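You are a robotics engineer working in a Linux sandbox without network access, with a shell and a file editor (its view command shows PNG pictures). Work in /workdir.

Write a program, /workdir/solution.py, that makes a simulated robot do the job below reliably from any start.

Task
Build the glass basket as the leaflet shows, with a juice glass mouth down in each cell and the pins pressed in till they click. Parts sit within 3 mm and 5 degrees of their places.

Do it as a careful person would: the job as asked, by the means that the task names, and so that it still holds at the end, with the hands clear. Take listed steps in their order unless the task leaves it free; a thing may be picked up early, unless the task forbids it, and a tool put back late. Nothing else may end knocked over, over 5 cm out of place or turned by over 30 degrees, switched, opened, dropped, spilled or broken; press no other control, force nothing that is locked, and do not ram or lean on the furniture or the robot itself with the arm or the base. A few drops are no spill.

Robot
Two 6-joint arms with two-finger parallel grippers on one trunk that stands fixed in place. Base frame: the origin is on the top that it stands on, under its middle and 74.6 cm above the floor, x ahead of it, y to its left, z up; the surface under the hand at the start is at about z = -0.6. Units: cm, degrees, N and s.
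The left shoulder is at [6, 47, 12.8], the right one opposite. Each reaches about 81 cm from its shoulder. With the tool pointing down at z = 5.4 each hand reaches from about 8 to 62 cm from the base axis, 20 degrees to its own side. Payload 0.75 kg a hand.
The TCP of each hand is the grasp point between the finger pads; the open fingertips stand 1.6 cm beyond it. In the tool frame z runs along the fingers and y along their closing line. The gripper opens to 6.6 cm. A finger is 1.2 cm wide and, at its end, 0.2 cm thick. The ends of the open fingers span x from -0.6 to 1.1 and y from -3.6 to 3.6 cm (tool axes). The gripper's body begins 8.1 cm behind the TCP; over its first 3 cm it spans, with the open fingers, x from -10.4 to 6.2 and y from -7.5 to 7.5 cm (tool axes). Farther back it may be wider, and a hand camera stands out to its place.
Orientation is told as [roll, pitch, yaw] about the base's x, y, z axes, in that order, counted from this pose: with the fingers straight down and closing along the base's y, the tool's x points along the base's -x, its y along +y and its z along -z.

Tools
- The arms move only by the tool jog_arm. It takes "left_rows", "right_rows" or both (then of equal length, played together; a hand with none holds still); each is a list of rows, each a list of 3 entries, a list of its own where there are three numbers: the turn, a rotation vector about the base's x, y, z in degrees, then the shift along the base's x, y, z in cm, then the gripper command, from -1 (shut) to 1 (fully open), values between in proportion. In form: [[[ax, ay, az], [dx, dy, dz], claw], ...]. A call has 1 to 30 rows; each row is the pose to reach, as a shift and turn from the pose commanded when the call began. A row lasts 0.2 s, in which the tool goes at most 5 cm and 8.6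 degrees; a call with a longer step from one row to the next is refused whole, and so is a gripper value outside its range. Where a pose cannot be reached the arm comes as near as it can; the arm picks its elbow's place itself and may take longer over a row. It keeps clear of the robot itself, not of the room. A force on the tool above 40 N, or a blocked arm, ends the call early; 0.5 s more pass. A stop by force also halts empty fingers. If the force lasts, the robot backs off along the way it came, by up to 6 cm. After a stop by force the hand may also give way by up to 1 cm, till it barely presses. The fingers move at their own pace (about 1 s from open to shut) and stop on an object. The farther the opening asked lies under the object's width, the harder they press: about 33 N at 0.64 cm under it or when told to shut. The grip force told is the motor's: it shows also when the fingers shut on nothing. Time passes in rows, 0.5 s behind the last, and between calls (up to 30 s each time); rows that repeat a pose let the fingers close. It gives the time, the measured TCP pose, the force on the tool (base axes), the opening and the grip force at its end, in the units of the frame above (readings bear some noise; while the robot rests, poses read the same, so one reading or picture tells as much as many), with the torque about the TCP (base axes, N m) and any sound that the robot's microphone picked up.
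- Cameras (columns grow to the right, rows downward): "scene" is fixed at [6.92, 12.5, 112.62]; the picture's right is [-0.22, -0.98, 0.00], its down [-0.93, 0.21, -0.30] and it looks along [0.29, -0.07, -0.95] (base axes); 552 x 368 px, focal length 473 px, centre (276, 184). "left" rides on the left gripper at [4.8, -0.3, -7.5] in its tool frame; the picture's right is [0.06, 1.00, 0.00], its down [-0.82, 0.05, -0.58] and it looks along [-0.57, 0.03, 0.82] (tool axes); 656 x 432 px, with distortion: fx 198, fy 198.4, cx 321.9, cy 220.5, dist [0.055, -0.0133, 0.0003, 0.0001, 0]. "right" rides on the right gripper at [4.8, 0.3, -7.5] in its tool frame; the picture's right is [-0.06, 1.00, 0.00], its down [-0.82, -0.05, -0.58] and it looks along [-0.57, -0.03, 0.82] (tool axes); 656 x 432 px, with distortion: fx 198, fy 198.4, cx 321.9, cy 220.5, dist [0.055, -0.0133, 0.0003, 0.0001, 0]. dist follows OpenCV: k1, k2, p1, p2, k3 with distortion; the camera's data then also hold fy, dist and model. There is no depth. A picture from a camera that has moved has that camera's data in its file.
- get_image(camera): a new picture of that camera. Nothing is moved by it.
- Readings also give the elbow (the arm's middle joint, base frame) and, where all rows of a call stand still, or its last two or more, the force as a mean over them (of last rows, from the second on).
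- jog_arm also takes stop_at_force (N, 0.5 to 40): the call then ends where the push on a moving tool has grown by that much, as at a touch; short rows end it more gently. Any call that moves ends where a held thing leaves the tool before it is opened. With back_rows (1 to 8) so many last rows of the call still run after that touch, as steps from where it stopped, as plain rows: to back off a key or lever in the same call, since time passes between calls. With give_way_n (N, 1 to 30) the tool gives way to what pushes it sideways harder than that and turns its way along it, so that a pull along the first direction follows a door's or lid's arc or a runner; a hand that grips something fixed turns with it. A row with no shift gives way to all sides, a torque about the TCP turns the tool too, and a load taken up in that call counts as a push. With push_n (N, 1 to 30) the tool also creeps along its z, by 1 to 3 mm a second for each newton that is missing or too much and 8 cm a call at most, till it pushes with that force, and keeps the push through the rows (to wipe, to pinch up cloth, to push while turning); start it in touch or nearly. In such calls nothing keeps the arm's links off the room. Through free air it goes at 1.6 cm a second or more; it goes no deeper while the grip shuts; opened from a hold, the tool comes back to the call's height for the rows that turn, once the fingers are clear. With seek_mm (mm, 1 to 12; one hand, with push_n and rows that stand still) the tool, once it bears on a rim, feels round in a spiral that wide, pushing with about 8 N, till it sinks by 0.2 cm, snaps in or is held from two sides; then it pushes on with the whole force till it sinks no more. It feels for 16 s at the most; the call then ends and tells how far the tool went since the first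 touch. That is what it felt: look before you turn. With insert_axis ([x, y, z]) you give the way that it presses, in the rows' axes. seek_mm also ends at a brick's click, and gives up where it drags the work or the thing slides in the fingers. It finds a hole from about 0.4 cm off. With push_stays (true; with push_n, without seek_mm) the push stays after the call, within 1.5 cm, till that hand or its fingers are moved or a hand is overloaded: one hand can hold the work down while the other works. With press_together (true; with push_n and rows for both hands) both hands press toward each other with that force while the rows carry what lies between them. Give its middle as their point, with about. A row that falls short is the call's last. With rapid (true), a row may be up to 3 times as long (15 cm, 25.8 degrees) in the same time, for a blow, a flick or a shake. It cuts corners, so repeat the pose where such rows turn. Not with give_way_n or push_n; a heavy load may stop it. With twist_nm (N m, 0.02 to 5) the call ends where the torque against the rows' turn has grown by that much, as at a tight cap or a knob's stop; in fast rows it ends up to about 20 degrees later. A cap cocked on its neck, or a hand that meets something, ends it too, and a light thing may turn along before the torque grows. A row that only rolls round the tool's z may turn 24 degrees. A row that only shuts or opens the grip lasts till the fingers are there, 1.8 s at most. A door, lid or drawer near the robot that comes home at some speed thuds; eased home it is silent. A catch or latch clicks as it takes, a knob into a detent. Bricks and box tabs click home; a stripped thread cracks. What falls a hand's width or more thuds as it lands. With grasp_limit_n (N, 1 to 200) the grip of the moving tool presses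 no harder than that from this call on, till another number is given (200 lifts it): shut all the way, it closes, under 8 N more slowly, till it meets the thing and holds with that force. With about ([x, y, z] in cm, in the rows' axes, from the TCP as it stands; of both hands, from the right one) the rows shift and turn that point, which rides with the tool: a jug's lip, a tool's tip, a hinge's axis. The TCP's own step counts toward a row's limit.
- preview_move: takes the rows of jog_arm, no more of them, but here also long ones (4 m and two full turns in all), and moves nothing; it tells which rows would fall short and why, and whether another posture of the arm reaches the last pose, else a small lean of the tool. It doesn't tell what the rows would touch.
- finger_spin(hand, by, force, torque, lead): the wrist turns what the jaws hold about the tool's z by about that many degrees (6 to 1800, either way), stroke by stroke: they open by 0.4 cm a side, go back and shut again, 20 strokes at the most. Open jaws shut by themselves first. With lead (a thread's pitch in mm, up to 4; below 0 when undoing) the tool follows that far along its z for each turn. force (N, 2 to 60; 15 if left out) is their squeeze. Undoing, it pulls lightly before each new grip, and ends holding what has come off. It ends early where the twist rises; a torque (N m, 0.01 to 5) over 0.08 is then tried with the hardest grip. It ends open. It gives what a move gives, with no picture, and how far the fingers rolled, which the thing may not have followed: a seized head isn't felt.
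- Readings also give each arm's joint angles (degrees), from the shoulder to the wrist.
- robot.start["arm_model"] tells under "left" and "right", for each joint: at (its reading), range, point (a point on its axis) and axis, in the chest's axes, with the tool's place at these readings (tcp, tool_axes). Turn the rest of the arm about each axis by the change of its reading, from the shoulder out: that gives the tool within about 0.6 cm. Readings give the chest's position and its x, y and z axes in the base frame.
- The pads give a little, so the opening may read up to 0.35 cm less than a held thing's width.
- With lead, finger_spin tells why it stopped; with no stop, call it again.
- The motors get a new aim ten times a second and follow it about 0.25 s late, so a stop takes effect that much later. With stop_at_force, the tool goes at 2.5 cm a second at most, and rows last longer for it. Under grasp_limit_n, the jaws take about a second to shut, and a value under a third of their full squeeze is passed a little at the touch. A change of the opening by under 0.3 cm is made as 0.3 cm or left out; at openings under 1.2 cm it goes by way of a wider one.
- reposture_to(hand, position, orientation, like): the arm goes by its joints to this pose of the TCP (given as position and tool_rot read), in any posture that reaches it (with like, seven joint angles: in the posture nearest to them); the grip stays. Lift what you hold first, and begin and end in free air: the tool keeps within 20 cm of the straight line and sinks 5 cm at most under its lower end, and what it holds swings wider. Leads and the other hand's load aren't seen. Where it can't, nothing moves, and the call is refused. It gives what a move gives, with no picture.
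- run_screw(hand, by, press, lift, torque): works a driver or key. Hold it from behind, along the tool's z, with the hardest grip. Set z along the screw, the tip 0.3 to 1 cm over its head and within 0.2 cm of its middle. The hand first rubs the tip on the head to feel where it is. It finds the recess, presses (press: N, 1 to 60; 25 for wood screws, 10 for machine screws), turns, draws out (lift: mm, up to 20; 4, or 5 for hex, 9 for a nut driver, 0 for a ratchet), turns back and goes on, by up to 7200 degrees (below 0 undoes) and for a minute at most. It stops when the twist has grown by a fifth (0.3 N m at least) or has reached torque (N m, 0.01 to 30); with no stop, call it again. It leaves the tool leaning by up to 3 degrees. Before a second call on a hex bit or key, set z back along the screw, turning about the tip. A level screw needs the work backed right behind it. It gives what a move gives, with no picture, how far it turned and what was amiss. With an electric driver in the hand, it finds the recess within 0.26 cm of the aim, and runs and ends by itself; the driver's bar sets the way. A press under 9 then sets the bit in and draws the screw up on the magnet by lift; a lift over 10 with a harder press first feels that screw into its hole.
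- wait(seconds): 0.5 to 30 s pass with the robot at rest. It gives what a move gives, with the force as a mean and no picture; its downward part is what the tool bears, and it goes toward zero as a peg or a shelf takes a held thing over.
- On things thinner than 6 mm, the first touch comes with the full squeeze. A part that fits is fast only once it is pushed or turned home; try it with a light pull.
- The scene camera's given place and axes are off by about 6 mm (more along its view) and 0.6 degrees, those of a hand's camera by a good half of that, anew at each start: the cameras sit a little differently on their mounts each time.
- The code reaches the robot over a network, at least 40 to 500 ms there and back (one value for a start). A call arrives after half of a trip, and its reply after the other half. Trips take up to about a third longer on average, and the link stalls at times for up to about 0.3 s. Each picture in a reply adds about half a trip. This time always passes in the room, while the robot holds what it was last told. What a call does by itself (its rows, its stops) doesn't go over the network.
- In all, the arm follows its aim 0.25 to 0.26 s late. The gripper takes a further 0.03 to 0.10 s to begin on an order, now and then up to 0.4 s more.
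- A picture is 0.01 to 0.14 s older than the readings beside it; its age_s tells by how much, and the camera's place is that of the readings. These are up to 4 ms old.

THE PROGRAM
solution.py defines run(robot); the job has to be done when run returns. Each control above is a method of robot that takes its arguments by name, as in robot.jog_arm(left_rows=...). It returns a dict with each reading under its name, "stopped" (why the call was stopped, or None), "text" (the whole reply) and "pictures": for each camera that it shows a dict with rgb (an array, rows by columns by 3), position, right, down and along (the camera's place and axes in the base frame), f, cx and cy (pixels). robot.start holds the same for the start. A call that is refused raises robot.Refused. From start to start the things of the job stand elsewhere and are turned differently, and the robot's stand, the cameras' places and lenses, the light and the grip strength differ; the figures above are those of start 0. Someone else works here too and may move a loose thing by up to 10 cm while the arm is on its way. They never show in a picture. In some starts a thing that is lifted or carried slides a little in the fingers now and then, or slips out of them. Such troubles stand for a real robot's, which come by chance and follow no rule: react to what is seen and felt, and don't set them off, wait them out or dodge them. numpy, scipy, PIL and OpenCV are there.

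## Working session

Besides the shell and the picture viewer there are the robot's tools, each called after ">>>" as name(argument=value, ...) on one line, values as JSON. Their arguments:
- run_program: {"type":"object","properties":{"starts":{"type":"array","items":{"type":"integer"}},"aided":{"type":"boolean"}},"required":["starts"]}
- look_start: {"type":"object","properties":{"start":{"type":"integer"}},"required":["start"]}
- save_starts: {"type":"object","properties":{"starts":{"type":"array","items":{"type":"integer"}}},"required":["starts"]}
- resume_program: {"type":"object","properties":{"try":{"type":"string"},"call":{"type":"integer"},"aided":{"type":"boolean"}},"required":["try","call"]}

Start 0 reads:
t: 0.0
left_position: [35.23, 2.96, 22.25]
left_tool_rot: [0.3, 0.1, -0.2]
left_ft_force: [0.4, -1.6, 0.6]
left_wrist_torque: [0.12, 0.11, 0.02]
left_finger_gap: 6.61
left_finger_force: 0.0
left_joint angles: [56.5, 48.7, 0.0, 13.3, 0.0, 118.3, 56.2]
left_elbow: [20.61, 24.99, 28.11]
right_position: [43.13, -38.87, 22.11]
right_tool_rot: [-0.2, 0.9, 0.1]
right_ft_force: [0.2, -0.9, -0.4]
right_wrist_torque: [0.02, -0.01, 0.02]
right_finger_gap: 6.61
right_finger_force: 0.1
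right_joint angles: [12.4, 4.5, 0.0, 85.8, 0.0, 90.6, 12.2]
right_elbow: [14.11, -45.22, 42.22]
chest position: [-0.02, 0.0, 12.8]
chest axes: [[1.0, 0.0004, 0.0], [-0.0004, 1.0, 0.0], [0.0, 0.0, 1.0]]
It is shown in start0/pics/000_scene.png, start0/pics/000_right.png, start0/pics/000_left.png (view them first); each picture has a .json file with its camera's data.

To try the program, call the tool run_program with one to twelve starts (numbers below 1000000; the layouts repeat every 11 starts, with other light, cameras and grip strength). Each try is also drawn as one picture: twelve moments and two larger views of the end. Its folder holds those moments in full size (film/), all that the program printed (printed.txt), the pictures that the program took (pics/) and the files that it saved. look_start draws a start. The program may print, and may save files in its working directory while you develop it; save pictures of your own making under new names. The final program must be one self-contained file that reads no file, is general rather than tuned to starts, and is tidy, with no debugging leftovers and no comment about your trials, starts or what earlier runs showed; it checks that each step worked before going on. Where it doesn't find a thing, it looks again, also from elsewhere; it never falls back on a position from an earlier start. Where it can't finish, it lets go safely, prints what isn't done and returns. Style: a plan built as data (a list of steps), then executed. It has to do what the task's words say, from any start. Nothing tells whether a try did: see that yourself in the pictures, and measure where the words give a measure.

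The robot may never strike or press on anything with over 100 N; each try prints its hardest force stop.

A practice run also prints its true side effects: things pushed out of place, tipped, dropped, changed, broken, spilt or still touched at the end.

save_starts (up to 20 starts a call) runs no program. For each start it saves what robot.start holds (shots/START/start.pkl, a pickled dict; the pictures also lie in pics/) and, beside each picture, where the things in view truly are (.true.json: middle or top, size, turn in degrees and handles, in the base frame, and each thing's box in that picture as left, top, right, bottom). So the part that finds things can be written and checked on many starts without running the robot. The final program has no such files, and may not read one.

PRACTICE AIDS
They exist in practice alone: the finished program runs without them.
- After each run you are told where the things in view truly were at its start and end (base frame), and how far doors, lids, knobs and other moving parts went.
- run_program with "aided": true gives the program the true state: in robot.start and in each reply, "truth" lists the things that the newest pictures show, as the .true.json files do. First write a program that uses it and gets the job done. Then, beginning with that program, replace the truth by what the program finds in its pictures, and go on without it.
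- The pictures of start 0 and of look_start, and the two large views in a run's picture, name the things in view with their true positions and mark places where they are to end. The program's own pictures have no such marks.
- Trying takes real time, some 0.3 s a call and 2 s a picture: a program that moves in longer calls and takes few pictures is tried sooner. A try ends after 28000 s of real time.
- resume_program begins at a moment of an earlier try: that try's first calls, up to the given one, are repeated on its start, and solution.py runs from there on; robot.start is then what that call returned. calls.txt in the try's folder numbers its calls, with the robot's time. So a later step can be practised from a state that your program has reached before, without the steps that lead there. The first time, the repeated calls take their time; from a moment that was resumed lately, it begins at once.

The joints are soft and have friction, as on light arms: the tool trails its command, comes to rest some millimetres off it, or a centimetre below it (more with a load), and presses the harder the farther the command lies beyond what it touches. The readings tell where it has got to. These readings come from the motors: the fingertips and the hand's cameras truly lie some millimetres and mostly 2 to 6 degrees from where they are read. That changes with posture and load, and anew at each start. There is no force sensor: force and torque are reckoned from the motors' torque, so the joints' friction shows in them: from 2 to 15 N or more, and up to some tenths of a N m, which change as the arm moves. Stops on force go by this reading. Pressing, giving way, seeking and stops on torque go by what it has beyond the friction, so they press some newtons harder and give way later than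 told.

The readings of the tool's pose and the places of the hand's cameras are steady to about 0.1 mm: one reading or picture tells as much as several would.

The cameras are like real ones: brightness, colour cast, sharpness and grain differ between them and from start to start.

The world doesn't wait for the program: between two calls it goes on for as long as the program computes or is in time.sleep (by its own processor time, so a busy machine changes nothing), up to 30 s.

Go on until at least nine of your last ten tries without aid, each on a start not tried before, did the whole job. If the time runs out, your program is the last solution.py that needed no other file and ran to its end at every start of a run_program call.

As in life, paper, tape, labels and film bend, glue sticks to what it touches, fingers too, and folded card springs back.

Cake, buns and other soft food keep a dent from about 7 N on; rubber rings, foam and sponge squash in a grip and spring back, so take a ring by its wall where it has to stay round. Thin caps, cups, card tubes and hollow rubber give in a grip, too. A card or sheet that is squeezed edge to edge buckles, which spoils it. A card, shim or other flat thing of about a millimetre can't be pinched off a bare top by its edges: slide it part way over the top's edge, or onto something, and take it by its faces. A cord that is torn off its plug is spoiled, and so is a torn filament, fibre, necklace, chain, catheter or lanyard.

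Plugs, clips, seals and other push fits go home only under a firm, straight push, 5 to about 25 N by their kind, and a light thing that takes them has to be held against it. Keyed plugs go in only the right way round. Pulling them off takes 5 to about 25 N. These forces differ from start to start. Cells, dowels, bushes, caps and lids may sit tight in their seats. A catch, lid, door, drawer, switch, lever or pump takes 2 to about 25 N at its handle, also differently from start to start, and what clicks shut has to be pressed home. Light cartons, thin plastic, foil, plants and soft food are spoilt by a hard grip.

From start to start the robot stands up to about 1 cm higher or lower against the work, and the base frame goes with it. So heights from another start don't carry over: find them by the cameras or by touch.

```bash
cd /workdir; ls -laR . | head -50; cat start0/pics/*.json; nproc; free -g; python3 -c "import cv2, numpy, scipy; print(cv2.__version__, numpy.__version__, scipy.__version__)"
```

```text
.:
total 16
drwxr-xr-x  4 agent agent 4096 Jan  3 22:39 .
drwxr-xr-x 22 root  root  4096 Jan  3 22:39 ..
drwxr-xr-x  2 agent agent 4096 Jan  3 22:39 pics
drwxr-xr-x  3 agent agent 4096 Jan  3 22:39 start0

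./pics:
total 8
drwxr-xr-x 2 agent agent 4096 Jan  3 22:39 .
drwxr-xr-x 4 agent agent 4096 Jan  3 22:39 ..

./start0:
total 12
drwxr-xr-x 3 agent agent 4096 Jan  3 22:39 .
drwxr-xr-x 4 agent agent 4096 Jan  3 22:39 ..
drwxr-xr-x 2 agent agent 4096 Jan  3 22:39 pics

./start0/pics:
total 1000
drwxr-xr-x 2 agent agent   4096 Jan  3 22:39 .
drwxr-xr-x 3 agent agent   4096 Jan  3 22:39 ..
-rw-r--r-- 1 agent agent    269 Jan  1  1970 000_left.json
-rw-r--r-- 1 agent agent 369747 Jan  1  1970 000_left.png
-rw-r--r-- 1 agent agent    273 Jan  1  1970 000_right.json
-rw-r--r-- 1 agent agent 334383 Jan  1  1970 000_right.png
-rw-r--r-- 1 agent agent    194 Jan  1  1970 000_scene.json
-rw-r--r-- 1 agent agent 291376 Jan  1  1970 000_scene.png
{"position": [30.5, 2.79, 29.63], "right": [-0.0572, 0.9984, 0.0057], "down": [0.8184, 0.0435, 0.573], "along": [0.5719, 0.0375, -0.8195], "f": 198.0, "cx": 321.9, "cy": 220.5, "fy": 198.4, "dist": [0.055, -0.0133, 0.0003, 0.0001, 0], "model": "radial", "age_s": 0.027}{"position": [38.34, -38.62, 29.7], "right": [0.0574, 0.9983, -0.0042], "down": [0.826, -0.0452, 0.5619], "along": [0.5607, -0.0357, -0.8272], "f": 198.0, "cx": 321.9, "cy": 220.5, "fy": 198.4, "dist": [0.055, -0.0133, 0.0003, 0.0001, 0], "model": "radial", "age_s": 0.021}{"position": [6.92, 12.5, 112.62], "right": [-0.2172, -0.9761, 0.0], "down": [-0.9309, 0.2071, -0.301], "along": [0.2939, -0.0654, -0.9536], "f": 473.3, "cx": 276.0, "cy": 184.0, "age_s": 0.016}2
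               total        used        free      shared  buff/cache   available
Mem:               3           0           3           0           0           3
Swap:              0           0           0
4.12.0 2.3.5 1.16.1
```

View /workdir/start0/pics/000_scene.png

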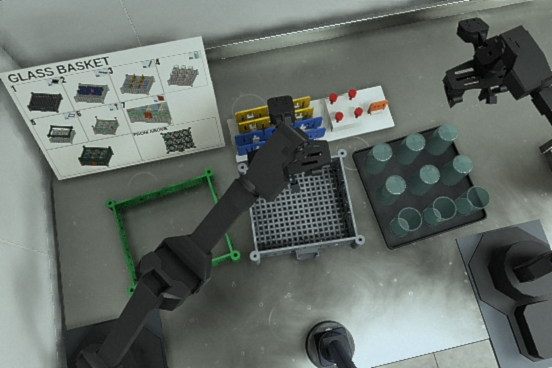

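View /workdir/start0/pics/000_right.png

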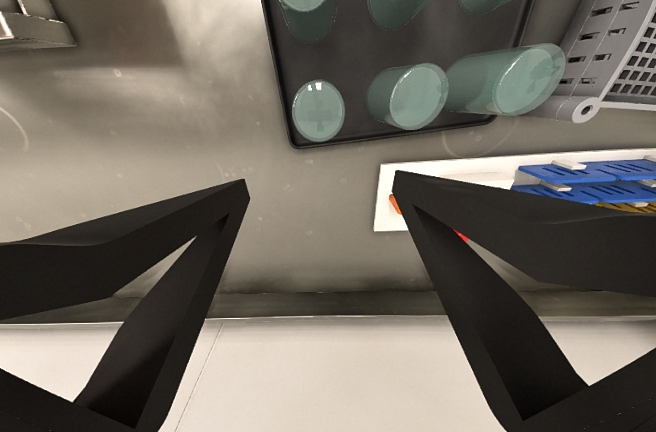

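View /workdir/start0/pics/000_left.png

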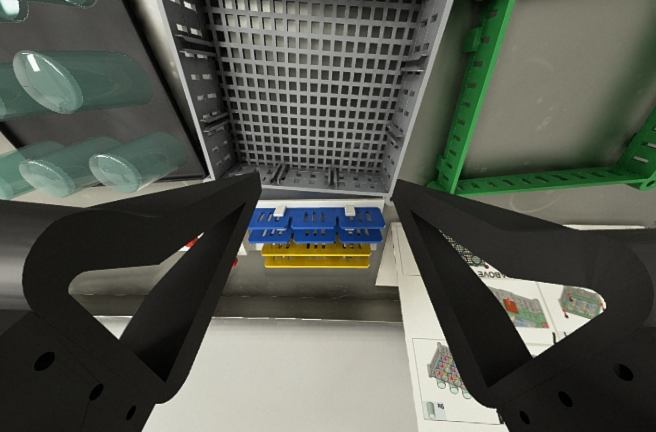

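>>> look_start(start=0)

```text
t: 0.0
left_position: [35.23, 2.96, 22.25]
left_tool_rot: [0.3, 0.1, -0.2]
left_ft_force: [0.4, -1.6, 0.6]
left_wrist_torque: [0.12, 0.11, 0.02]
left_finger_gap: 6.61
left_finger_force: 0.0
left_joint angles: [56.5, 48.7, 0.0, 13.3, 0.0, 118.3, 56.2]
left_elbow: [20.61, 24.99, 28.11]
right_position: [43.13, -38.87, 22.11]
right_tool_rot: [-0.2, 0.9, 0.1]
right_ft_force: [0.2, -0.9, -0.4]
right_wrist_torque: [0.02, -0.01, 0.02]
right_finger_gap: 6.61
right_finger_force: 0.1
right_joint angles: [12.4, 4.5, 0.0, 85.8, 0.0, 90.6, 12.2]
right_elbow: [14.11, -45.22, 42.22]
chest position: [-0.02, 0.0, 12.8]
chest axes: [[1.0, 0.0004, 0.0], [-0.0004, 1.0, 0.0], [0.0, 0.0, 1.0]]
pictures: runs/001_start0/pics/000_scene.png, runs/001_start0/pics/000_right.png, runs/001_start0/pics/000_left.png
```

>>> save_starts(starts=[0,1,2,3,4,5,6,7,8,9,10])

```text
shots/0: start.pkl, 
shots/1: start.pkl, 
shots/2: start.pkl, 
shots/3: start.pkl, 
shots/4: start.pkl, 
shots/5: start.pkl, 
shots/6: start.pkl, 
shots/7: start.pkl, 
shots/8: start.pkl, 
shots/9: start.pkl, 
shots/10: start.pkl, 
```

```bash
cd /workdir; ls -R shots/0 runs; cat shots/0/pics/000_scene.true.json; python3 -c "
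import pickle
d=pickle.load(open('shots/0/start.pkl','rb'))
for k,v in d.items():
    if k!='pictures': print(k, ':', v)
for k,v in d['pictures'].items():
    print(k,{a:(b if a!='rgb' else b.shape) for a,b in v.items()})
"
```

```text
runs:
001_start0

runs/001_start0:
pics

runs/001_start0/pics:
000_left.json
000_left.png
000_right.json
000_right.png
000_scene.json
000_scene.png

shots/0:
pics
start.pkl

shots/0/pics:
000_left.json
000_left.png
000_right.json
000_right.png
000_scene.json
000_scene.png
stopped : None
text : t: 0.0
left_position: [35.23, 2.96, 22.25]
left_tool_rot: [0.3, 0.1, -0.2]
left_ft_force: [0.4, -1.6, 0.6]
left_wrist_torque: [0.12, 0.11, 0.02]
left_finger_gap: 6.61
left_finger_force: 0.0
left_joint angles: [56.5, 48.7, 0.0, 13.3, 0.0, 118.3, 56.2]
left_elbow: [20.61, 24.99, 28.11]
right_position: [43.13, -38.87, 22.11]
right_tool_rot: [-0.2, 0.9, 0.1]
right_ft_force: [0.2, -0.9, -0.4]
right_wrist_torque: [0.02, -0.01, 0.02]
right_finger_gap: 6.61
right_finger_force: 0.1
right_joint angles: [12.4, 4.5, 0.0, 85.8, 0.0, 90.6, 12.2]
right_elbow: [14.11, -45.22, 42.22]
chest position: [-0.02, 0.0, 12.8]
chest axes: [[1.0, 0.0004, 0.0], [-0.0004, 1.0, 0.0], [0.0, 0.0, 1.0]]
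t : 0.0
left_position : [35.23, 2.96, 22.25]
left_tool_rot : [0.3, 0.1, -0.2]
left_ft_force : [0.4, -1.6, 0.6]
left_wrist_torque : [0.12, 0.11, 0.02]
left_finger_gap : 6.61
left_finger_force : 0.0
left_joint angles : [56.5, 48.7, 0.0, 13.3, 0.0, 118.3, 56.2]
left_elbow : [20.61, 24.99, 28.11]
right_position : [43.13, -38.87, 22.11]
right_tool_rot : [-0.2, 0.9, 0.1]
right_ft_force : [0.2, -0.9, -0.4]
right_wrist_torque : [0.02, -0.01, 0.02]
right_finger_gap : 6.61
right_finger_force : 0.1
right_joint angles : [12.4, 4.5, 0.0, 85.8, 0.0, 90.6, 12.2]
right_elbow : [14.11, -45.22, 42.22]
chest position : [-0.02, 0.0, 12.8]
chest axes : [[1.0, 0.0004, 0.0], [-0.0004, 1.0, 0.0], [0.0, 0.0, 1.0]]
arm_model : {'left': {'at': [56.46, 48.67, 0.01, 13.35, -0.05, 118.26, 56.21], 'range': [[-175.0, 175.0], [-104.0, 70.0], [0.0, 0.0], [2.0, 178.0], [-175.0, 175.0], [-105.0, 126.0], [-175.0, 175.0]], 'point': [[6.0, 47.0, -4.8], [6.0, 47.0, 0.0], [6.0, 47.0, 0.0], [20.62, 24.94, 15.34], [30.38, 10.22, 24.73], [35.26, 2.86, 29.42], [35.23, 2.91, 18.94]], 'axis': [[0.0, 0.0, -1.0], [0.8335, 0.5525, 0.0], [0.0, 0.0, 0.0], [0.8335, 0.5525, 0.0], [-0.4879, 0.7361, -0.4692], [0.8333, 0.5528, 0.0007], [0.0021, -0.0045, 1.0]], 'slides': [False, False, False, False, False, False, False], 'tcp': [35.22, 2.95, 9.44], 'tool_axes': [[-1.0, 0.0033, 0.0014], [0.0033, 1.0, 0.0045], [-0.0013, 0.0045, -1.0]]}, 'right': {'at': [12.36, 4.51, 0.0, 85.81, -0.05, 90.61, 12.22], 'range': [[-175.0, 175.0], [-104.0, 70.0], [0.0, 0.0], [2.0, 178.0], [-175.0, 175.0], [-105.0, 126.0], [-175.0, 175.0]], 'point': [[6.0, -47.0, -4.8], [6.0, -47.0, 0.0], [6.0, -47.0, 0.0], [14.11, -45.22, 29.44], [33.64, -40.94, 29.33], [43.41, -38.8, 29.27], [43.25, -38.85, 18.8]], 'axis': [[0.0, 0.0, 1.0], [-0.214, 0.9768, 0.0], [0.0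, 0.0, 0.0], [-0.214, 0.9768, 0.0], [0.9768, 0.214, -0.0056], [-0.214, 0.9768, -0.0008], [-0.0157, -0.0043, -0.9999]], 'slides': [False, False, False, False, False, False, False], 'tcp': [43.1, -38.89, 9.3], 'tool_axes': [[-0.9999, -0.0017, 0.0149], [-0.0017, 1.0, -0.0042], [-0.0149, -0.0043, -0.9999]]}}
scene {'position': array([  6.92,  12.5 , 112.62]), 'right': array([-0.2172, -0.9761,  0.    ]), 'down': array([-0.9309,  0.2071, -0.301 ]), 'along': array([ 0.2939, -0.0654, -0.9536]), 'f': 473.3, 'cx': 276.0, 'cy': 184.0, 'age_s': 0.016, 'rgb': (368, 552, 3)}
right {'position': array([ 38.34, -38.62,  29.7 ]), 'right': array([ 0.0574,  0.9983, -0.0042]), 'down': array([ 0.826 , -0.0452,  0.5619]), 'along': array([ 0.5607, -0.0357, -0.8272]), 'f': 198.0, 'cx': 321.9, 'cy': 220.5, 'fy': 198.4, 'dist': array([ 0.055 , -0.0133,  0.0003,  0.0001,  0.    ]), 'model': 'radial', 'age_s': 0.021, 'rgb': (432, 656, 3)}
left {'position': array([30.5 ,  2.79, 29.63]), 'right': array([-0.0572,  0.9984,  0.0057]), 'down': array([0.8184, 0.0435, 0.573 ]), 'along': array([ 0.5719,  0.0375, -0.8195]), 'f': 198.0, 'cx': 321.9, 'cy': 220.5, 'fy': 198.4, 'dist': array([ 0.055 , -0.0133,  0.0003,  0.0001,  0.    ]), 'model': 'radial', 'age_s': 0.027, 'rgb': (432, 656, 3)}cat: shots/0/pics/000_scene.true.json: No such file or directory
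```

View /workdir/runs/001_start0/pics/000_scene.png

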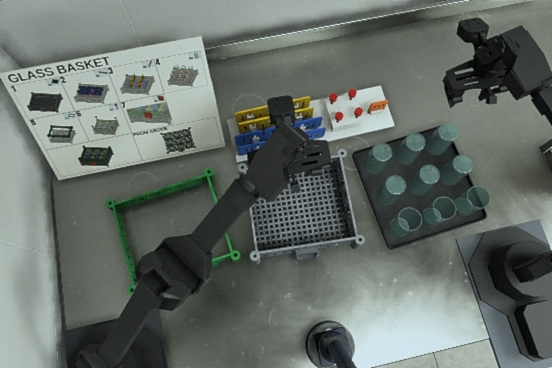

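```bash
cd /workdir; find shots -name '*true*' | head; mkdir -p dev v; python3 -c "
import cv2, numpy as np
ims=[cv2.imread(f'shots/{i}/pics/000_scene.png') for i in range(11)]
print([i.shape for i in ims])
for i,im in enumerate(ims): cv2.putText(im,str(i),(5,360),0,1,(0,0,255),2)
ims.append(ims[0]*0)
cv2.imwrite('v/a.png',np.vstack([np.hstack(ims[0:3]),np.hstack(ims[3:6])]))
cv2.imwrite('v/b.png',np.vstack([np.hstack(ims[6:9]),np.hstack(ims[9:12])]))
"; for i in 0 1 2 3 4 5 6 7 8 9 10; do cat shots/$i/pics/000_scene.json; echo;  cat shots/$i/pics/000_left.json; echo; done
```

```text
[(368, 552, 3), (368, 552, 3), (368, 552, 3), (368, 552, 3), (368, 552, 3), (368, 552, 3), (368, 552, 3), (368, 552, 3), (368, 552, 3), (368, 552, 3), (368, 552, 3)]
{"position": [6.92, 12.5, 112.62], "right": [-0.2172, -0.9761, 0.0], "down": [-0.9309, 0.2071, -0.301], "along": [0.2939, -0.0654, -0.9536], "f": 473.3, "cx": 276.0, "cy": 184.0, "age_s": 0.016}
{"position": [30.5, 2.79, 29.63], "right": [-0.0572, 0.9984, 0.0057], "down": [0.8184, 0.0435, 0.573], "along": [0.5719, 0.0375, -0.8195], "f": 198.0, "cx": 321.9, "cy": 220.5, "fy": 198.4, "dist": [0.055, -0.0133, 0.0003, 0.0001, 0], "model": "radial", "age_s": 0.027}
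{"position": [9.44, 13.44, 112.87], "right": [-0.0999, -0.995, 0.0], "down": [-0.9542, 0.0959, -0.2833], "along": [0.2819, -0.0283, -0.959], "f": 474.3, "cx": 276.0, "cy": 184.0, "age_s": 0.114}
{"position": [29.6, 8.09, 31.75], "right": [-0.0542, 0.9984, 0.0166], "down": [0.8234, 0.0352, 0.5664], "along": [0.5649, 0.0443, -0.824], "f": 198.0, "cx": 321.9, "cy": 220.5, "fy": 198.4, "dist": [0.055, -0.0133, 0.0003, 0.0001, 0], "model": "radial", "age_s": 0.029}
{"position": [-137.46, -178.95, 153.71], "right": [0.7219, -0.6919, 0.0], "down": [-0.3406, -0.3554, -0.8705], "along": [0.6023, 0.6284, -0.4922], "f": 505.5, "cx": 276.0, "cy": 184.0, "age_s": 0.101}
{"position": [24.05, 2.14, 29.56], "right": [-0.0534, 0.9984, 0.0158], "down": [0.821, 0.0349, 0.5699], "along": [0.5685, 0.0434, -0.8216], "f": 198.0, "cx": 321.9, "cy": 220.5, "fy": 198.4, "dist": [0.055, -0.0133, 0.0003, 0.0001, 0], "model": "radial", "age_s": 0.019}
{"position": [-14.96, -71.72, 36.43], "right": [0.8425, -0.5388, 0.0], "down": [-0.1206, -0.1886, -0.9746], "along": [0.5251, 0.8211, -0.2239], "f": 505.5, "cx": 276.0, "cy": 184.0, "age_s": 0.038}
{"position": [28.87, 10.7, 33.84], "right": [-0.0538, 0.9985, 0.0148], "down": [0.8229, 0.0359, 0.5671], "along": [0.5657, 0.0426, -0.8235], "f": 198.0, "cx": 321.9, "cy": 220.5, "fy": 198.4, "dist": [0.055, -0.0133, 0.0003, 0.0001, 0], "model": "radial", "age_s": 0.03}
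{"position": [5.37, 8.26, 112.46], "right": [0.0355, -0.9994, 0.0], "down": [-0.9527, -0.0339, -0.3021], "along": [0.3019, 0.0107, -0.9533], "f": 503.3, "cx": 276.0, "cy": 184.0, "age_s": 0.039}
{"position": [29.46, 8.41, 29.7], "right": [-0.0523, 0.9986, 0.0139], "down": [0.8232, 0.0352, 0.5667], "along": [0.5653, 0.041, -0.8239], "f": 198.0, "cx": 321.9, "cy": 220.5, "fy": 198.4, "dist": [0.055, -0.0133, 0.0003, 0.0001, 0], "model": "radial", "age_s": 0.022}
{"position": [-22.48, 0.08, 142.91], "right": [0.0464, -0.9989, 0.0], "down": [-0.9119, -0.0424, -0.4082], "along": [0.4078, 0.0189, -0.9129], "f": 505.5, "cx": 276.0, "cy": 184.0, "age_s": 0.044}
{"position": [24.08, 2.02, 29.97], "right": [-0.0537, 0.9984, 0.0155], "down": [0.8223, 0.0354, 0.5679], "along": [0.5664, 0.0434, -0.823], "f": 198.0, "cx": 321.9, "cy": 220.5, "fy": 198.4, "dist": [0.055, -0.0133, 0.0003, 0.0001, 0], "model": "radial", "age_s": 0.02}
{"position": [4.99, 21.1, 114.0], "right": [-0.3281, -0.9447, 0.0], "down": [-0.9001, 0.3126, -0.3034], "along": [0.2866, -0.0995, -0.9529], "f": 460.5, "cx": 276.0, "cy": 184.0, "age_s": 0.033}
{"position": [30.38, 4.1, 29.91], "right": [-0.0566, 0.9982, 0.0171], "down": [0.8228, 0.037, 0.567], "along": [0.5654, 0.0462, -0.8235], "f": 198.0, "cx": 321.9, "cy": 220.5, "fy": 198.4, "dist": [0.055, -0.0133, 0.0003, 0.0001, 0], "model": "radial", "age_s": 0.029}
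{"position": [8.98, 16.49, 113.73], "right": [-0.2531, -0.9674, 0.0], "down": [-0.9274, 0.2426, -0.2849], "along": [0.2756, -0.0721, -0.9586], "f": 477.5, "cx": 276.0, "cy": 184.0, "age_s": 0.128}
{"position": [30.18, 5.17, 29.66], "right": [-0.0552, 0.9983, 0.0169], "down": [0.8235, 0.0358, 0.5662], "along": [0.5646, 0.0452, -0.8241], "f": 198.0, "cx": 321.9, "cy": 220.5, "fy": 198.4, "dist": [0.055, -0.0133, 0.0003, 0.0001, 0], "model": "radial", "age_s": 0.114}
{"position": [-6.04, 20.71, 109.09], "right": [-0.2148, -0.9767, 0.0], "down": [-0.8889, 0.1955, -0.4143], "along": [0.4046, -0.089, -0.9102], "f": 455.8, "cx": 276.0, "cy": 184.0, "age_s": 0.114}
{"position": [28.2, 12.47, 29.33], "right": [-0.0537, 0.9984, 0.0134], "down": [0.8229, 0.0366, 0.5671], "along": [0.5657, 0.0415, -0.8235], "f": 198.0, "cx": 321.9, "cy": 220.5, "fy": 198.4, "dist": [0.055, -0.0133, 0.0003, 0.0001, 0], "model": "radial", "age_s": 0.053}
{"position": [8.84, 38.25, 109.57], "right": [-0.6717, -0.7408, 0.0], "down": [-0.6979, 0.6328, -0.3353], "along": [0.2484, -0.2252, -0.9421], "f": 455.8, "cx": 276.0, "cy": 184.0, "age_s": 0.026}
{"position": [28.82, 10.67, 29.13], "right": [-0.0526, 0.9986, 0.0135], "down": [0.8229, 0.0357, 0.5669], "along": [0.5656, 0.0409, -0.8237], "f": 198.0, "cx": 321.9, "cy": 220.5, "fy": 198.4, "dist": [0.055, -0.0133, 0.0003, 0.0001, 0], "model": "radial", "age_s": 0.049}
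{"position": [-29.65, -62.79, 46.25], "right": [0.6582, -0.7529, 0.0], "down": [-0.2633, -0.2302, -0.9369], "along": [0.7053, 0.6166, -0.3497], "f": 505.5, "cx": 276.0, "cy": 184.0, "age_s": 0.064}
{"position": [29.06, 9.91, 29.24], "right": [-0.0503, 0.9986, 0.0157], "down": [0.8228, 0.0325, 0.5675], "along": [0.5661, 0.0414, -0.8233], "f": 198.0, "cx": 321.9, "cy": 220.5, "fy": 198.4, "dist": [0.055, -0.0133, 0.0003, 0.0001, 0], "model": "radial", "age_s": 0.044}
```

View /workdir/v/a.png

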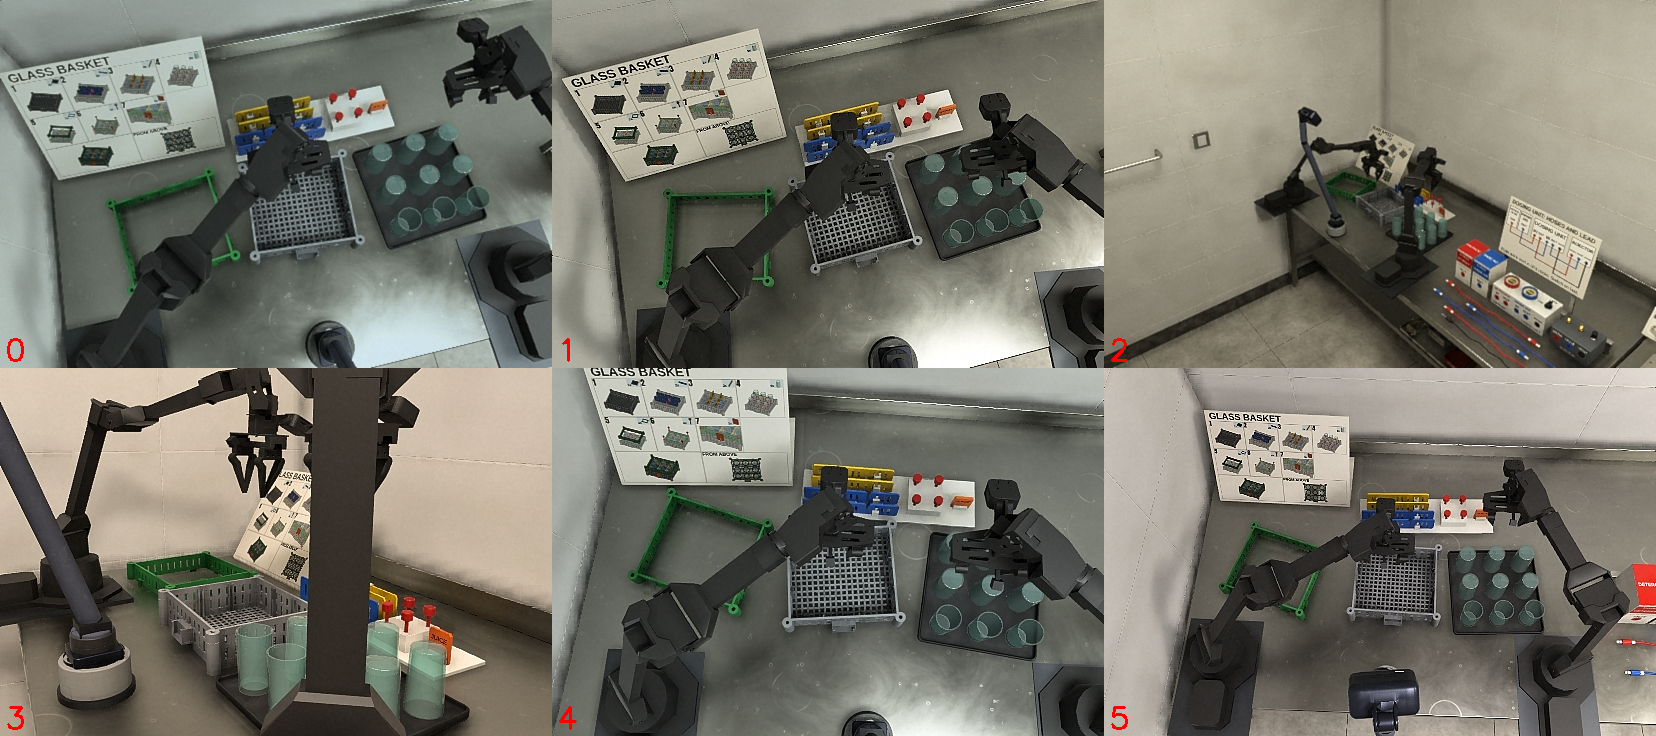

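View /workdir/v/b.png

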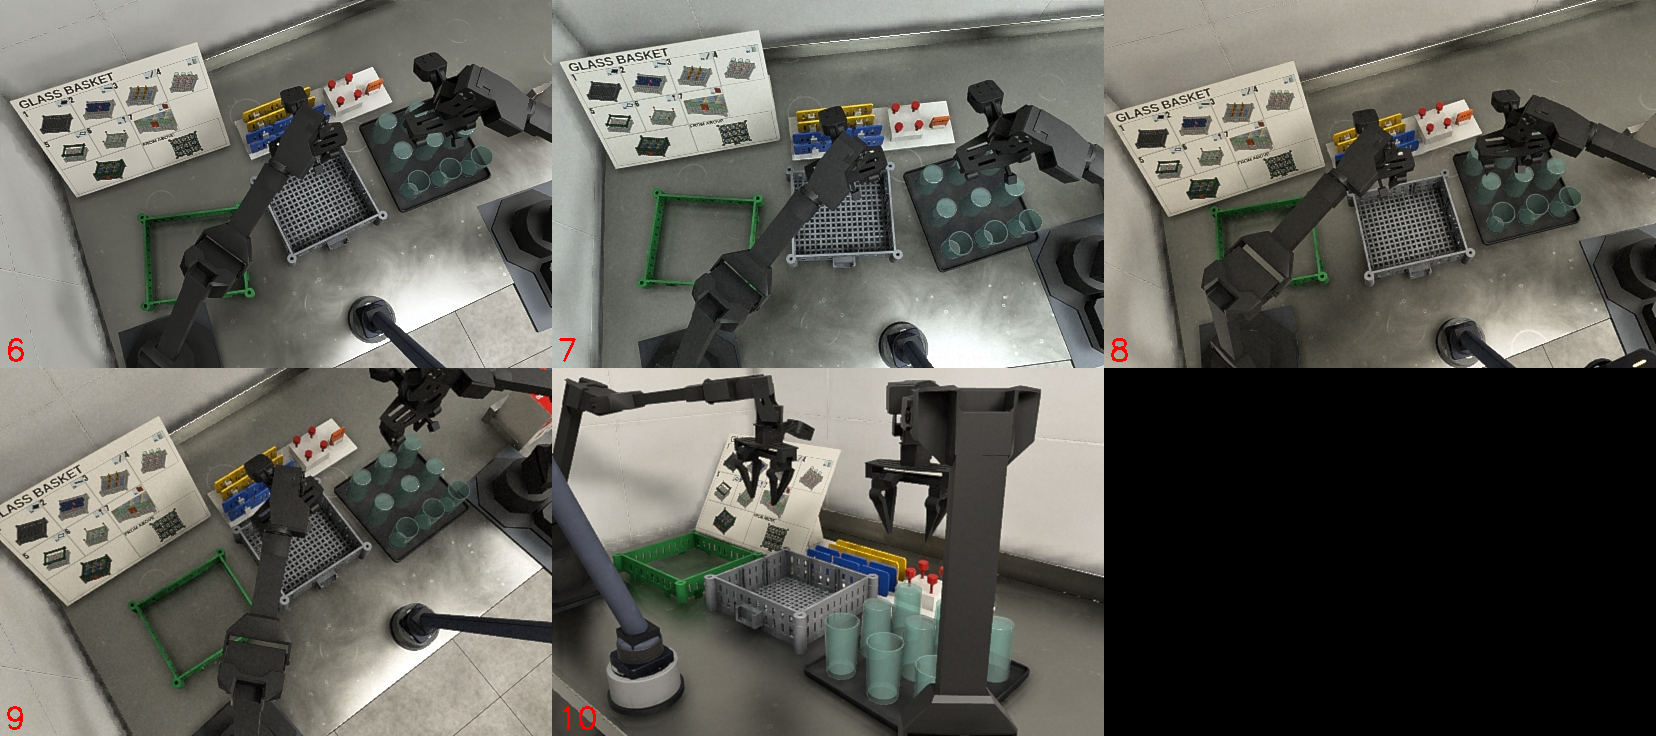

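```bash
cd /workdir; cat > solution.py <<'E'
import json
def run(robot):
    print([k for k in robot.start])
    print(json.dumps(robot.start.get('truth'), default=str))
    print([a for a in dir(robot) if not a.startswith('_')])
    r = robot.jog_arm(left_rows=[[[0,0,0],[0,0,2],1]]*2)
    print(r['text']); print(list(r['pictures'])); print([k for k in r])
    r = robot.get_image(camera='left')
    print(r['text']); print(list(r['pictures'])); print([k for k in r])
    r = robot.preview_move(left_rows=[[[0,0,0],[0,0,2],1],[[0,0,0],[30,-30,2],1]])
    print(r['text']); print([k for k in r])
    r = robot.wait(seconds=0.5)
    print(r['text']); print([k for k in r])
E
```

```text
(no output)
```

>>> run_program(starts=[0], aided=true)

```text
start 0: the program ran to its end; ended at 3 s after 4 calls; force stops 0; side effects: none; picture: runs/003_start0/film.png
truly, at the start (base frame, cm): 
truly, at the end (base frame, cm): 
pproached as far as the arm can: row 1 (row 1: the arm is stretched; short by 1.8 cm and 0.0 degrees)
right_position: [43.11, -38.89, 22.11]
right_tool_rot: [-0.2, 0.9, 0.1]
right_ft_force: [0.7, 0.6, 0.7]
right_wrist_torque: [-0.02, 0.1, 0.03]
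right_finger_gap: 6.61
right_finger_force: 0.2
right_joint angles: [12.4, 4.5, 0.0, 85.8, 0.0, 90.6, 12.2]
right_elbow: [14.11, -45.22, 42.22]
left joints allow a turn about the tool's z of: [230.0, -110.0]
chest position: [-0.02, 0.0, 12.8]
chest axes: [[1.0, 0.0, 0.0], [0.0, 1.0, 0.0], [0.0, 0.0, 1.0]]
[]
['stopped', 'text', 't', 'left_position', 'left_tool_rot', 'left_ft_force', 'left_wrist_torque', 'left_finger_gap', 'left_finger_force', 'left_joint angles', 'left_elbow', 'left hand out of reach, approached as far as the arm can', 'right_position', 'right_tool_rot', 'right_ft_force', 'right_wrist_torque', 'right_finger_gap', 'right_finger_force', 'right_joint angles', 'right_elbow', "left joints allow a turn about the tool's z of", 'chest position', 'chest axes', 'truth', 'pictures']
taken
['left']
['stopped', 'text', 'taken', 'truth', 'pictures']
left hand would fall short: row 1, 2 (row 1: the arm is stretched; short by 1.8 cm and 0.0 degrees; no clear posture reaches the last pose from here)
['stopped', 'text', 'left hand would fall short', 'truth', 'pictures']
t: 2.5
left_position: [35.2, 3.11, 22.8]
left_tool_rot: [-0.1, -0.2, -0.2]
left_ft_force: [-2.2, 1.9, 0.1]
left_mean force: [-1.31, 2.05, 0.21]
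left_wrist_torque: [-0.15, -0.13, 0.01]
left_finger_gap: 6.61
left_finger_force: 0.0
left_joint angles: [56.4, 48.2, 0.0, 13.0, -0.1, 118.6, 56.1]
left_elbow: [20.61, 25.09, 28.31]
right_position: [43.11, -38.89, 22.11]
right_tool_rot: [-0.2, 0.9, 0.1]
right_ft_force: [-0.5, -0.2, 0.4]
right_mean force: [-0.15, -0.07, 0.24]
right_wrist_torque: [-0.04, 0.05, 0.0]
right_finger_gap: 6.61
right_finger_force: 0.1
right_joint angles: [12.4, 4.5, 0.0, 85.8, 0.0, 90.6, 12.2]
right_elbow: [14.11, -45.22, 42.22]
chest position: [-0.02, 0.0, 12.8]
chest axes: [[1.0, 0.0, 0.0], [0.0, 1.0, 0.0], [0.0, 0.0, 1.0]]
['stopped', 'text', 't', 'left_position', 'left_tool_rot', 'left_ft_force', 'left_mean force', 'left_wrist_torque', 'left_finger_gap', 'left_finger_force', 'left_joint angles', 'left_elbow', 'right_position', 'right_tool_rot', 'right_ft_force', 'right_mean force', 'right_wrist_torque', 'right_finger_gap', 'right_finger_force', 'right_joint angles', 'right_elbow', 'chest position', 'chest axes', 'truth', 'pictures']
```

```bash
cd /workdir; head -c 2500 runs/003_start0/printed.txt; ls -R runs/003_start0; cat runs/003_start0/calls.txt
```

```text
['stopped', 'text', 't', 'left_position', 'left_tool_rot', 'left_ft_force', 'left_wrist_torque', 'left_finger_gap', 'left_finger_force', 'left_joint angles', 'left_elbow', 'right_position', 'right_tool_rot', 'right_ft_force', 'right_wrist_torque', 'right_finger_gap', 'right_finger_force', 'right_joint angles', 'right_elbow', 'chest position', 'chest axes', 'truth', 'pictures', 'arm_model']
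[]
['Refused', 'start']
t: 0.8
left_position: [35.22, 3.08, 22.76]
left_tool_rot: [-0.1, -0.2, -0.2]
left_ft_force: [-2.2, 2.7, -0.5]
left_wrist_torque: [-0.13, -0.07, 0.03]
left_finger_gap: 6.61
left_finger_force: 0.1
left_joint angles: [56.4, 48.0, 0.0, 13.5, -0.1, 118.3, 56.1]
left_elbow: [20.62, 25.09, 28.39]
left hand out of reach, approached as far as the arm can: row 1 (row 1: the arm is stretched; short by 1.8 cm and 0.0 degrees)
right_position: [43.11, -38.89, 22.11]
right_tool_rot: [-0.2, 0.9, 0.1]
right_ft_force: [0.7, 0.6, 0.7]
right_wrist_torque: [-0.02, 0.1, 0.03]
right_finger_gap: 6.61
right_finger_force: 0.2
right_joint angles: [12.4, 4.5, 0.0, 85.8, 0.0, 90.6, 12.2]
right_elbow: [14.11, -45.22, 42.22]
left joints allow a turn about the tool's z of: [230.0, -110.0]
chest position: [-0.02, 0.0, 12.8]
chest axes: [[1.0, 0.0, 0.0], [0.0, 1.0, 0.0], [0.0, 0.0, 1.0]]
[]
['stopped', 'text', 't', 'left_position', 'left_tool_rot', 'left_ft_force', 'left_wrist_torque', 'left_finger_gap', 'left_finger_force', 'left_joint angles', 'left_elbow', 'left hand out of reach, approached as far as the arm can', 'right_position', 'right_tool_rot', 'right_ft_force', 'right_wrist_torque', 'right_finger_gap', 'right_finger_force', 'right_joint angles', 'right_elbow', "left joints allow a turn about the tool's z of", 'chest position', 'chest axes', 'truth', 'pictures']
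taken
['left']
['stopped', 'text', 'taken', 'truth', 'pictures']
left hand would fall short: row 1, 2 (row 1: the arm is stretched; short by 1.8 cm and 0.0 degrees; no clear posture reaches the last pose from here)
['stopped', 'text', 'left hand would fall short', 'truth', 'pictures']
t: 2.5
left_position: [35.2, 3.11, 22.8]
left_tool_rot: [-0.1, -0.2, -0.2]
left_ft_force: [-2.2, 1.9, 0.1]
left_mean force: [-1.31, 2.05, 0.21]
left_wrist_torque: [-0.15, -0.13, 0.01]
left_finger_gap: 6.61
left_finger_force: 0.0
left_joint angles: [56.4, 48.2, 0.0, 13.0, -0.1, 118.6, 56.1]
left_elbow: [20.61, 25.09, 28.31]
right_position: [43.11, -38.89, 22.11]
right_tool_rot: [-0.2, 0.9, 0.1]
right_ft_force: [-0.5, -0.2, 0.4]
right_runs/003_start0:
calls.txt
film
film.png
pics
printed.txt
solution.py

runs/003_start0/film:
00_0s.png
01_0s.png
02_0s.png
03_0s.png
04_0s.png
05_0s.png
06_3s.png
07_3s.png
08_3s.png
09_3s.png
10_3s.png
11_3s.png

runs/003_start0/pics:
000_left.json
000_left.png
000_right.json
000_right.png
000_scene.json
000_scene.png
002_left.json
002_left.png
1 0.8 s jog_arm
2 1.0 s get_image
3 1.3 s preview_move
4 2.5 s wait
```

View /workdir/runs/003_start0/film.png

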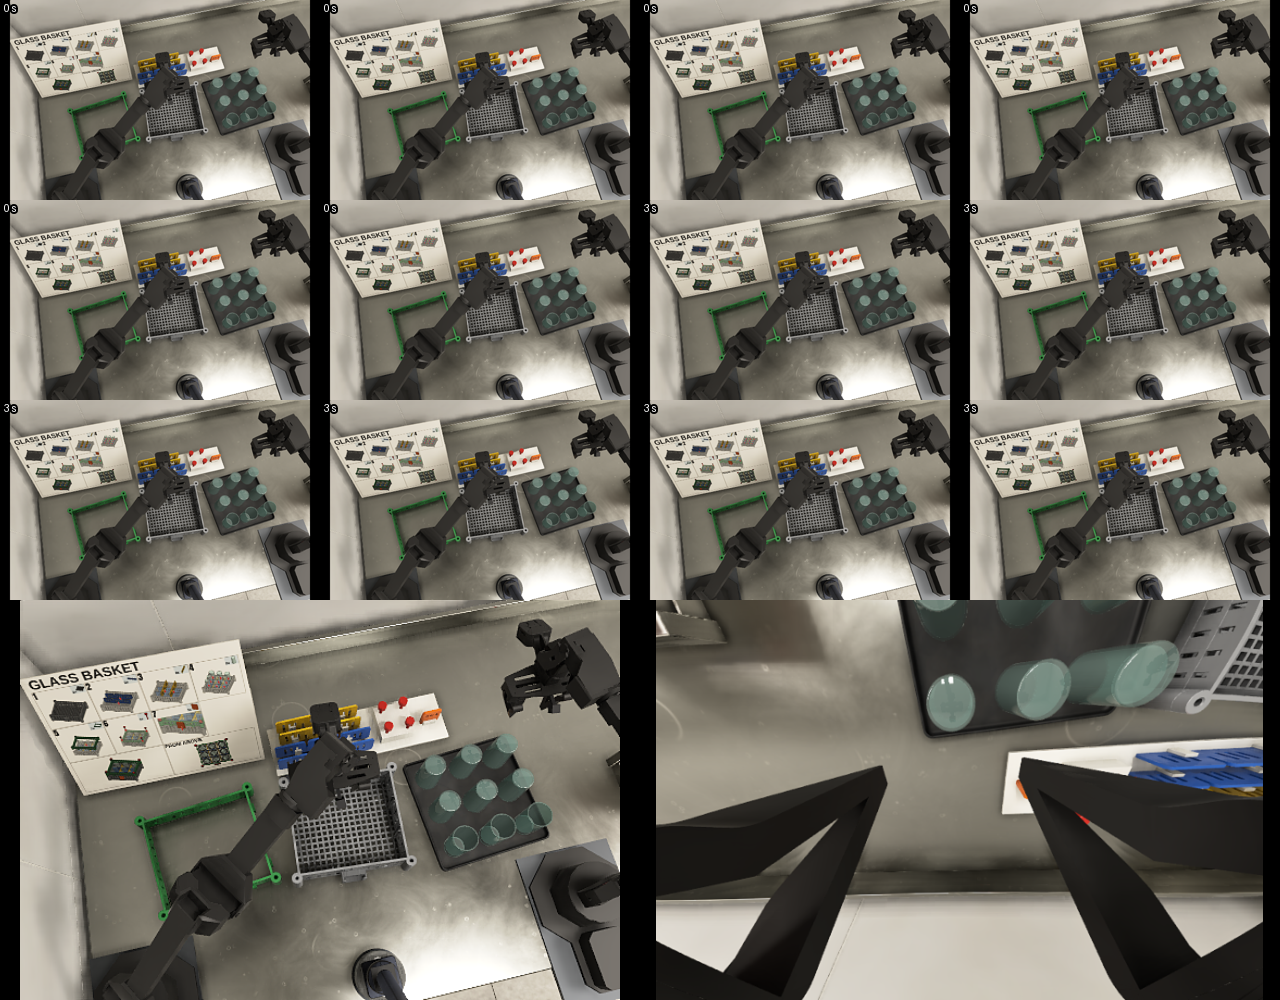

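```bash
cd /workdir; cat > dev/geo.py <<'E'
import numpy as np, json, cv2
def cam(p):
    c=json.load(open(p.replace('.png','.json')))
    return c
def ray(c,u,v):
    K=np.array([[c['f'],0,c['cx']],[0,c.get('fy',c['f']),c['cy']],[0,0,1]])
    xy=cv2.undistortPoints(np.array([[[u,v]]],float),K,np.array(c.get('dist',[0]*5),float))[0,0]
    return np.array(c['position']),xy[0]*np.array(c['right'])+xy[1]*np.array(c['down'])+np.array(c['along'])
def hit(c,u,v,z):
    o,d=ray(c,u,v); return o+d*(z-o[2])/d[2]
E
python3 -c "
import sys; sys.path.insert(0,'dev')
from geo import *
c=cam('shots/0/pics/000_scene.png')
for n,u,v,z in [('leafBL',58,180,0),('leafBR',218,147,0),('leafTL',0,68,20),('leafTR',202,37,20),('bFL',255,257,6),('bFR',360,240,6),('bBR',342,153,6),('fr',112,203,3),('fr',210,172,3),('fr',236,255,3),('g',380,152,9),('g',448,132,9),('g',410,220,9),('g',478,197,9),('pin',333,97,5),('pin',357,112,5),('clip',378,105,4),('yel',237,115,6),('yel',310,98,6),('blue',325,128,6),('post',330,340,0),('wall',300,45,0),('wall',55,250,0)]:
    print(n,hit(c,u,v,z).round(1))
im=cv2.imread('shots/0/pics/000_scene.png')
cv2.imwrite('v/a.png',cv2.resize(im[20:300,0:520],None,fx=3,fy=3,interpolation=cv2.INTER_CUBIC))
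a=cv2.imread('shots/3/pics/000_scene.png')[150:368,100:500];b=cv2.imread('shots/10/pics/000_scene.png')[140:358,50:450]
cv2.imwrite('v/b.png',cv2.resize(np.vstack([a,b]),None,fx=3,fy=3,interpolation=cv2.INTER_CUBIC))
"
```

```text
leafBL [54.5 57.8  0. ]
leafBR [54.5 17.1  0. ]
leafTL [75.2 60.2 20. ]
leafTR [73.4 15.  20. ]
bFL [24.  13.6  6. ]
bFR [ 22.6 -10.6   6. ]
bBR [ 44.  -12.1   6. ]
fr [44.6 44.4  3. ]
fr [47.2 20.1  3. ]
fr [25.9 17.8  3. ]
g [ 41.2 -20.1   9. ]
g [ 42.6 -37.4   9. ]
g [ 24.1 -22.1   9. ]
g [ 25.8 -38.8   9. ]
pin [ 59.5 -14.    5. ]
pin [ 54.1 -18.8   5. ]
clip [ 55.3 -24.8   4. ]
yel [59.4 10.7  6. ]
yel [60. -8.  6.]
blue [51.2 -9.7  6. ]
post [2.9 0.9 0. ]
wall [ 79.3 -10.4   0. ]
wall [37.  59.9  0. ]
```

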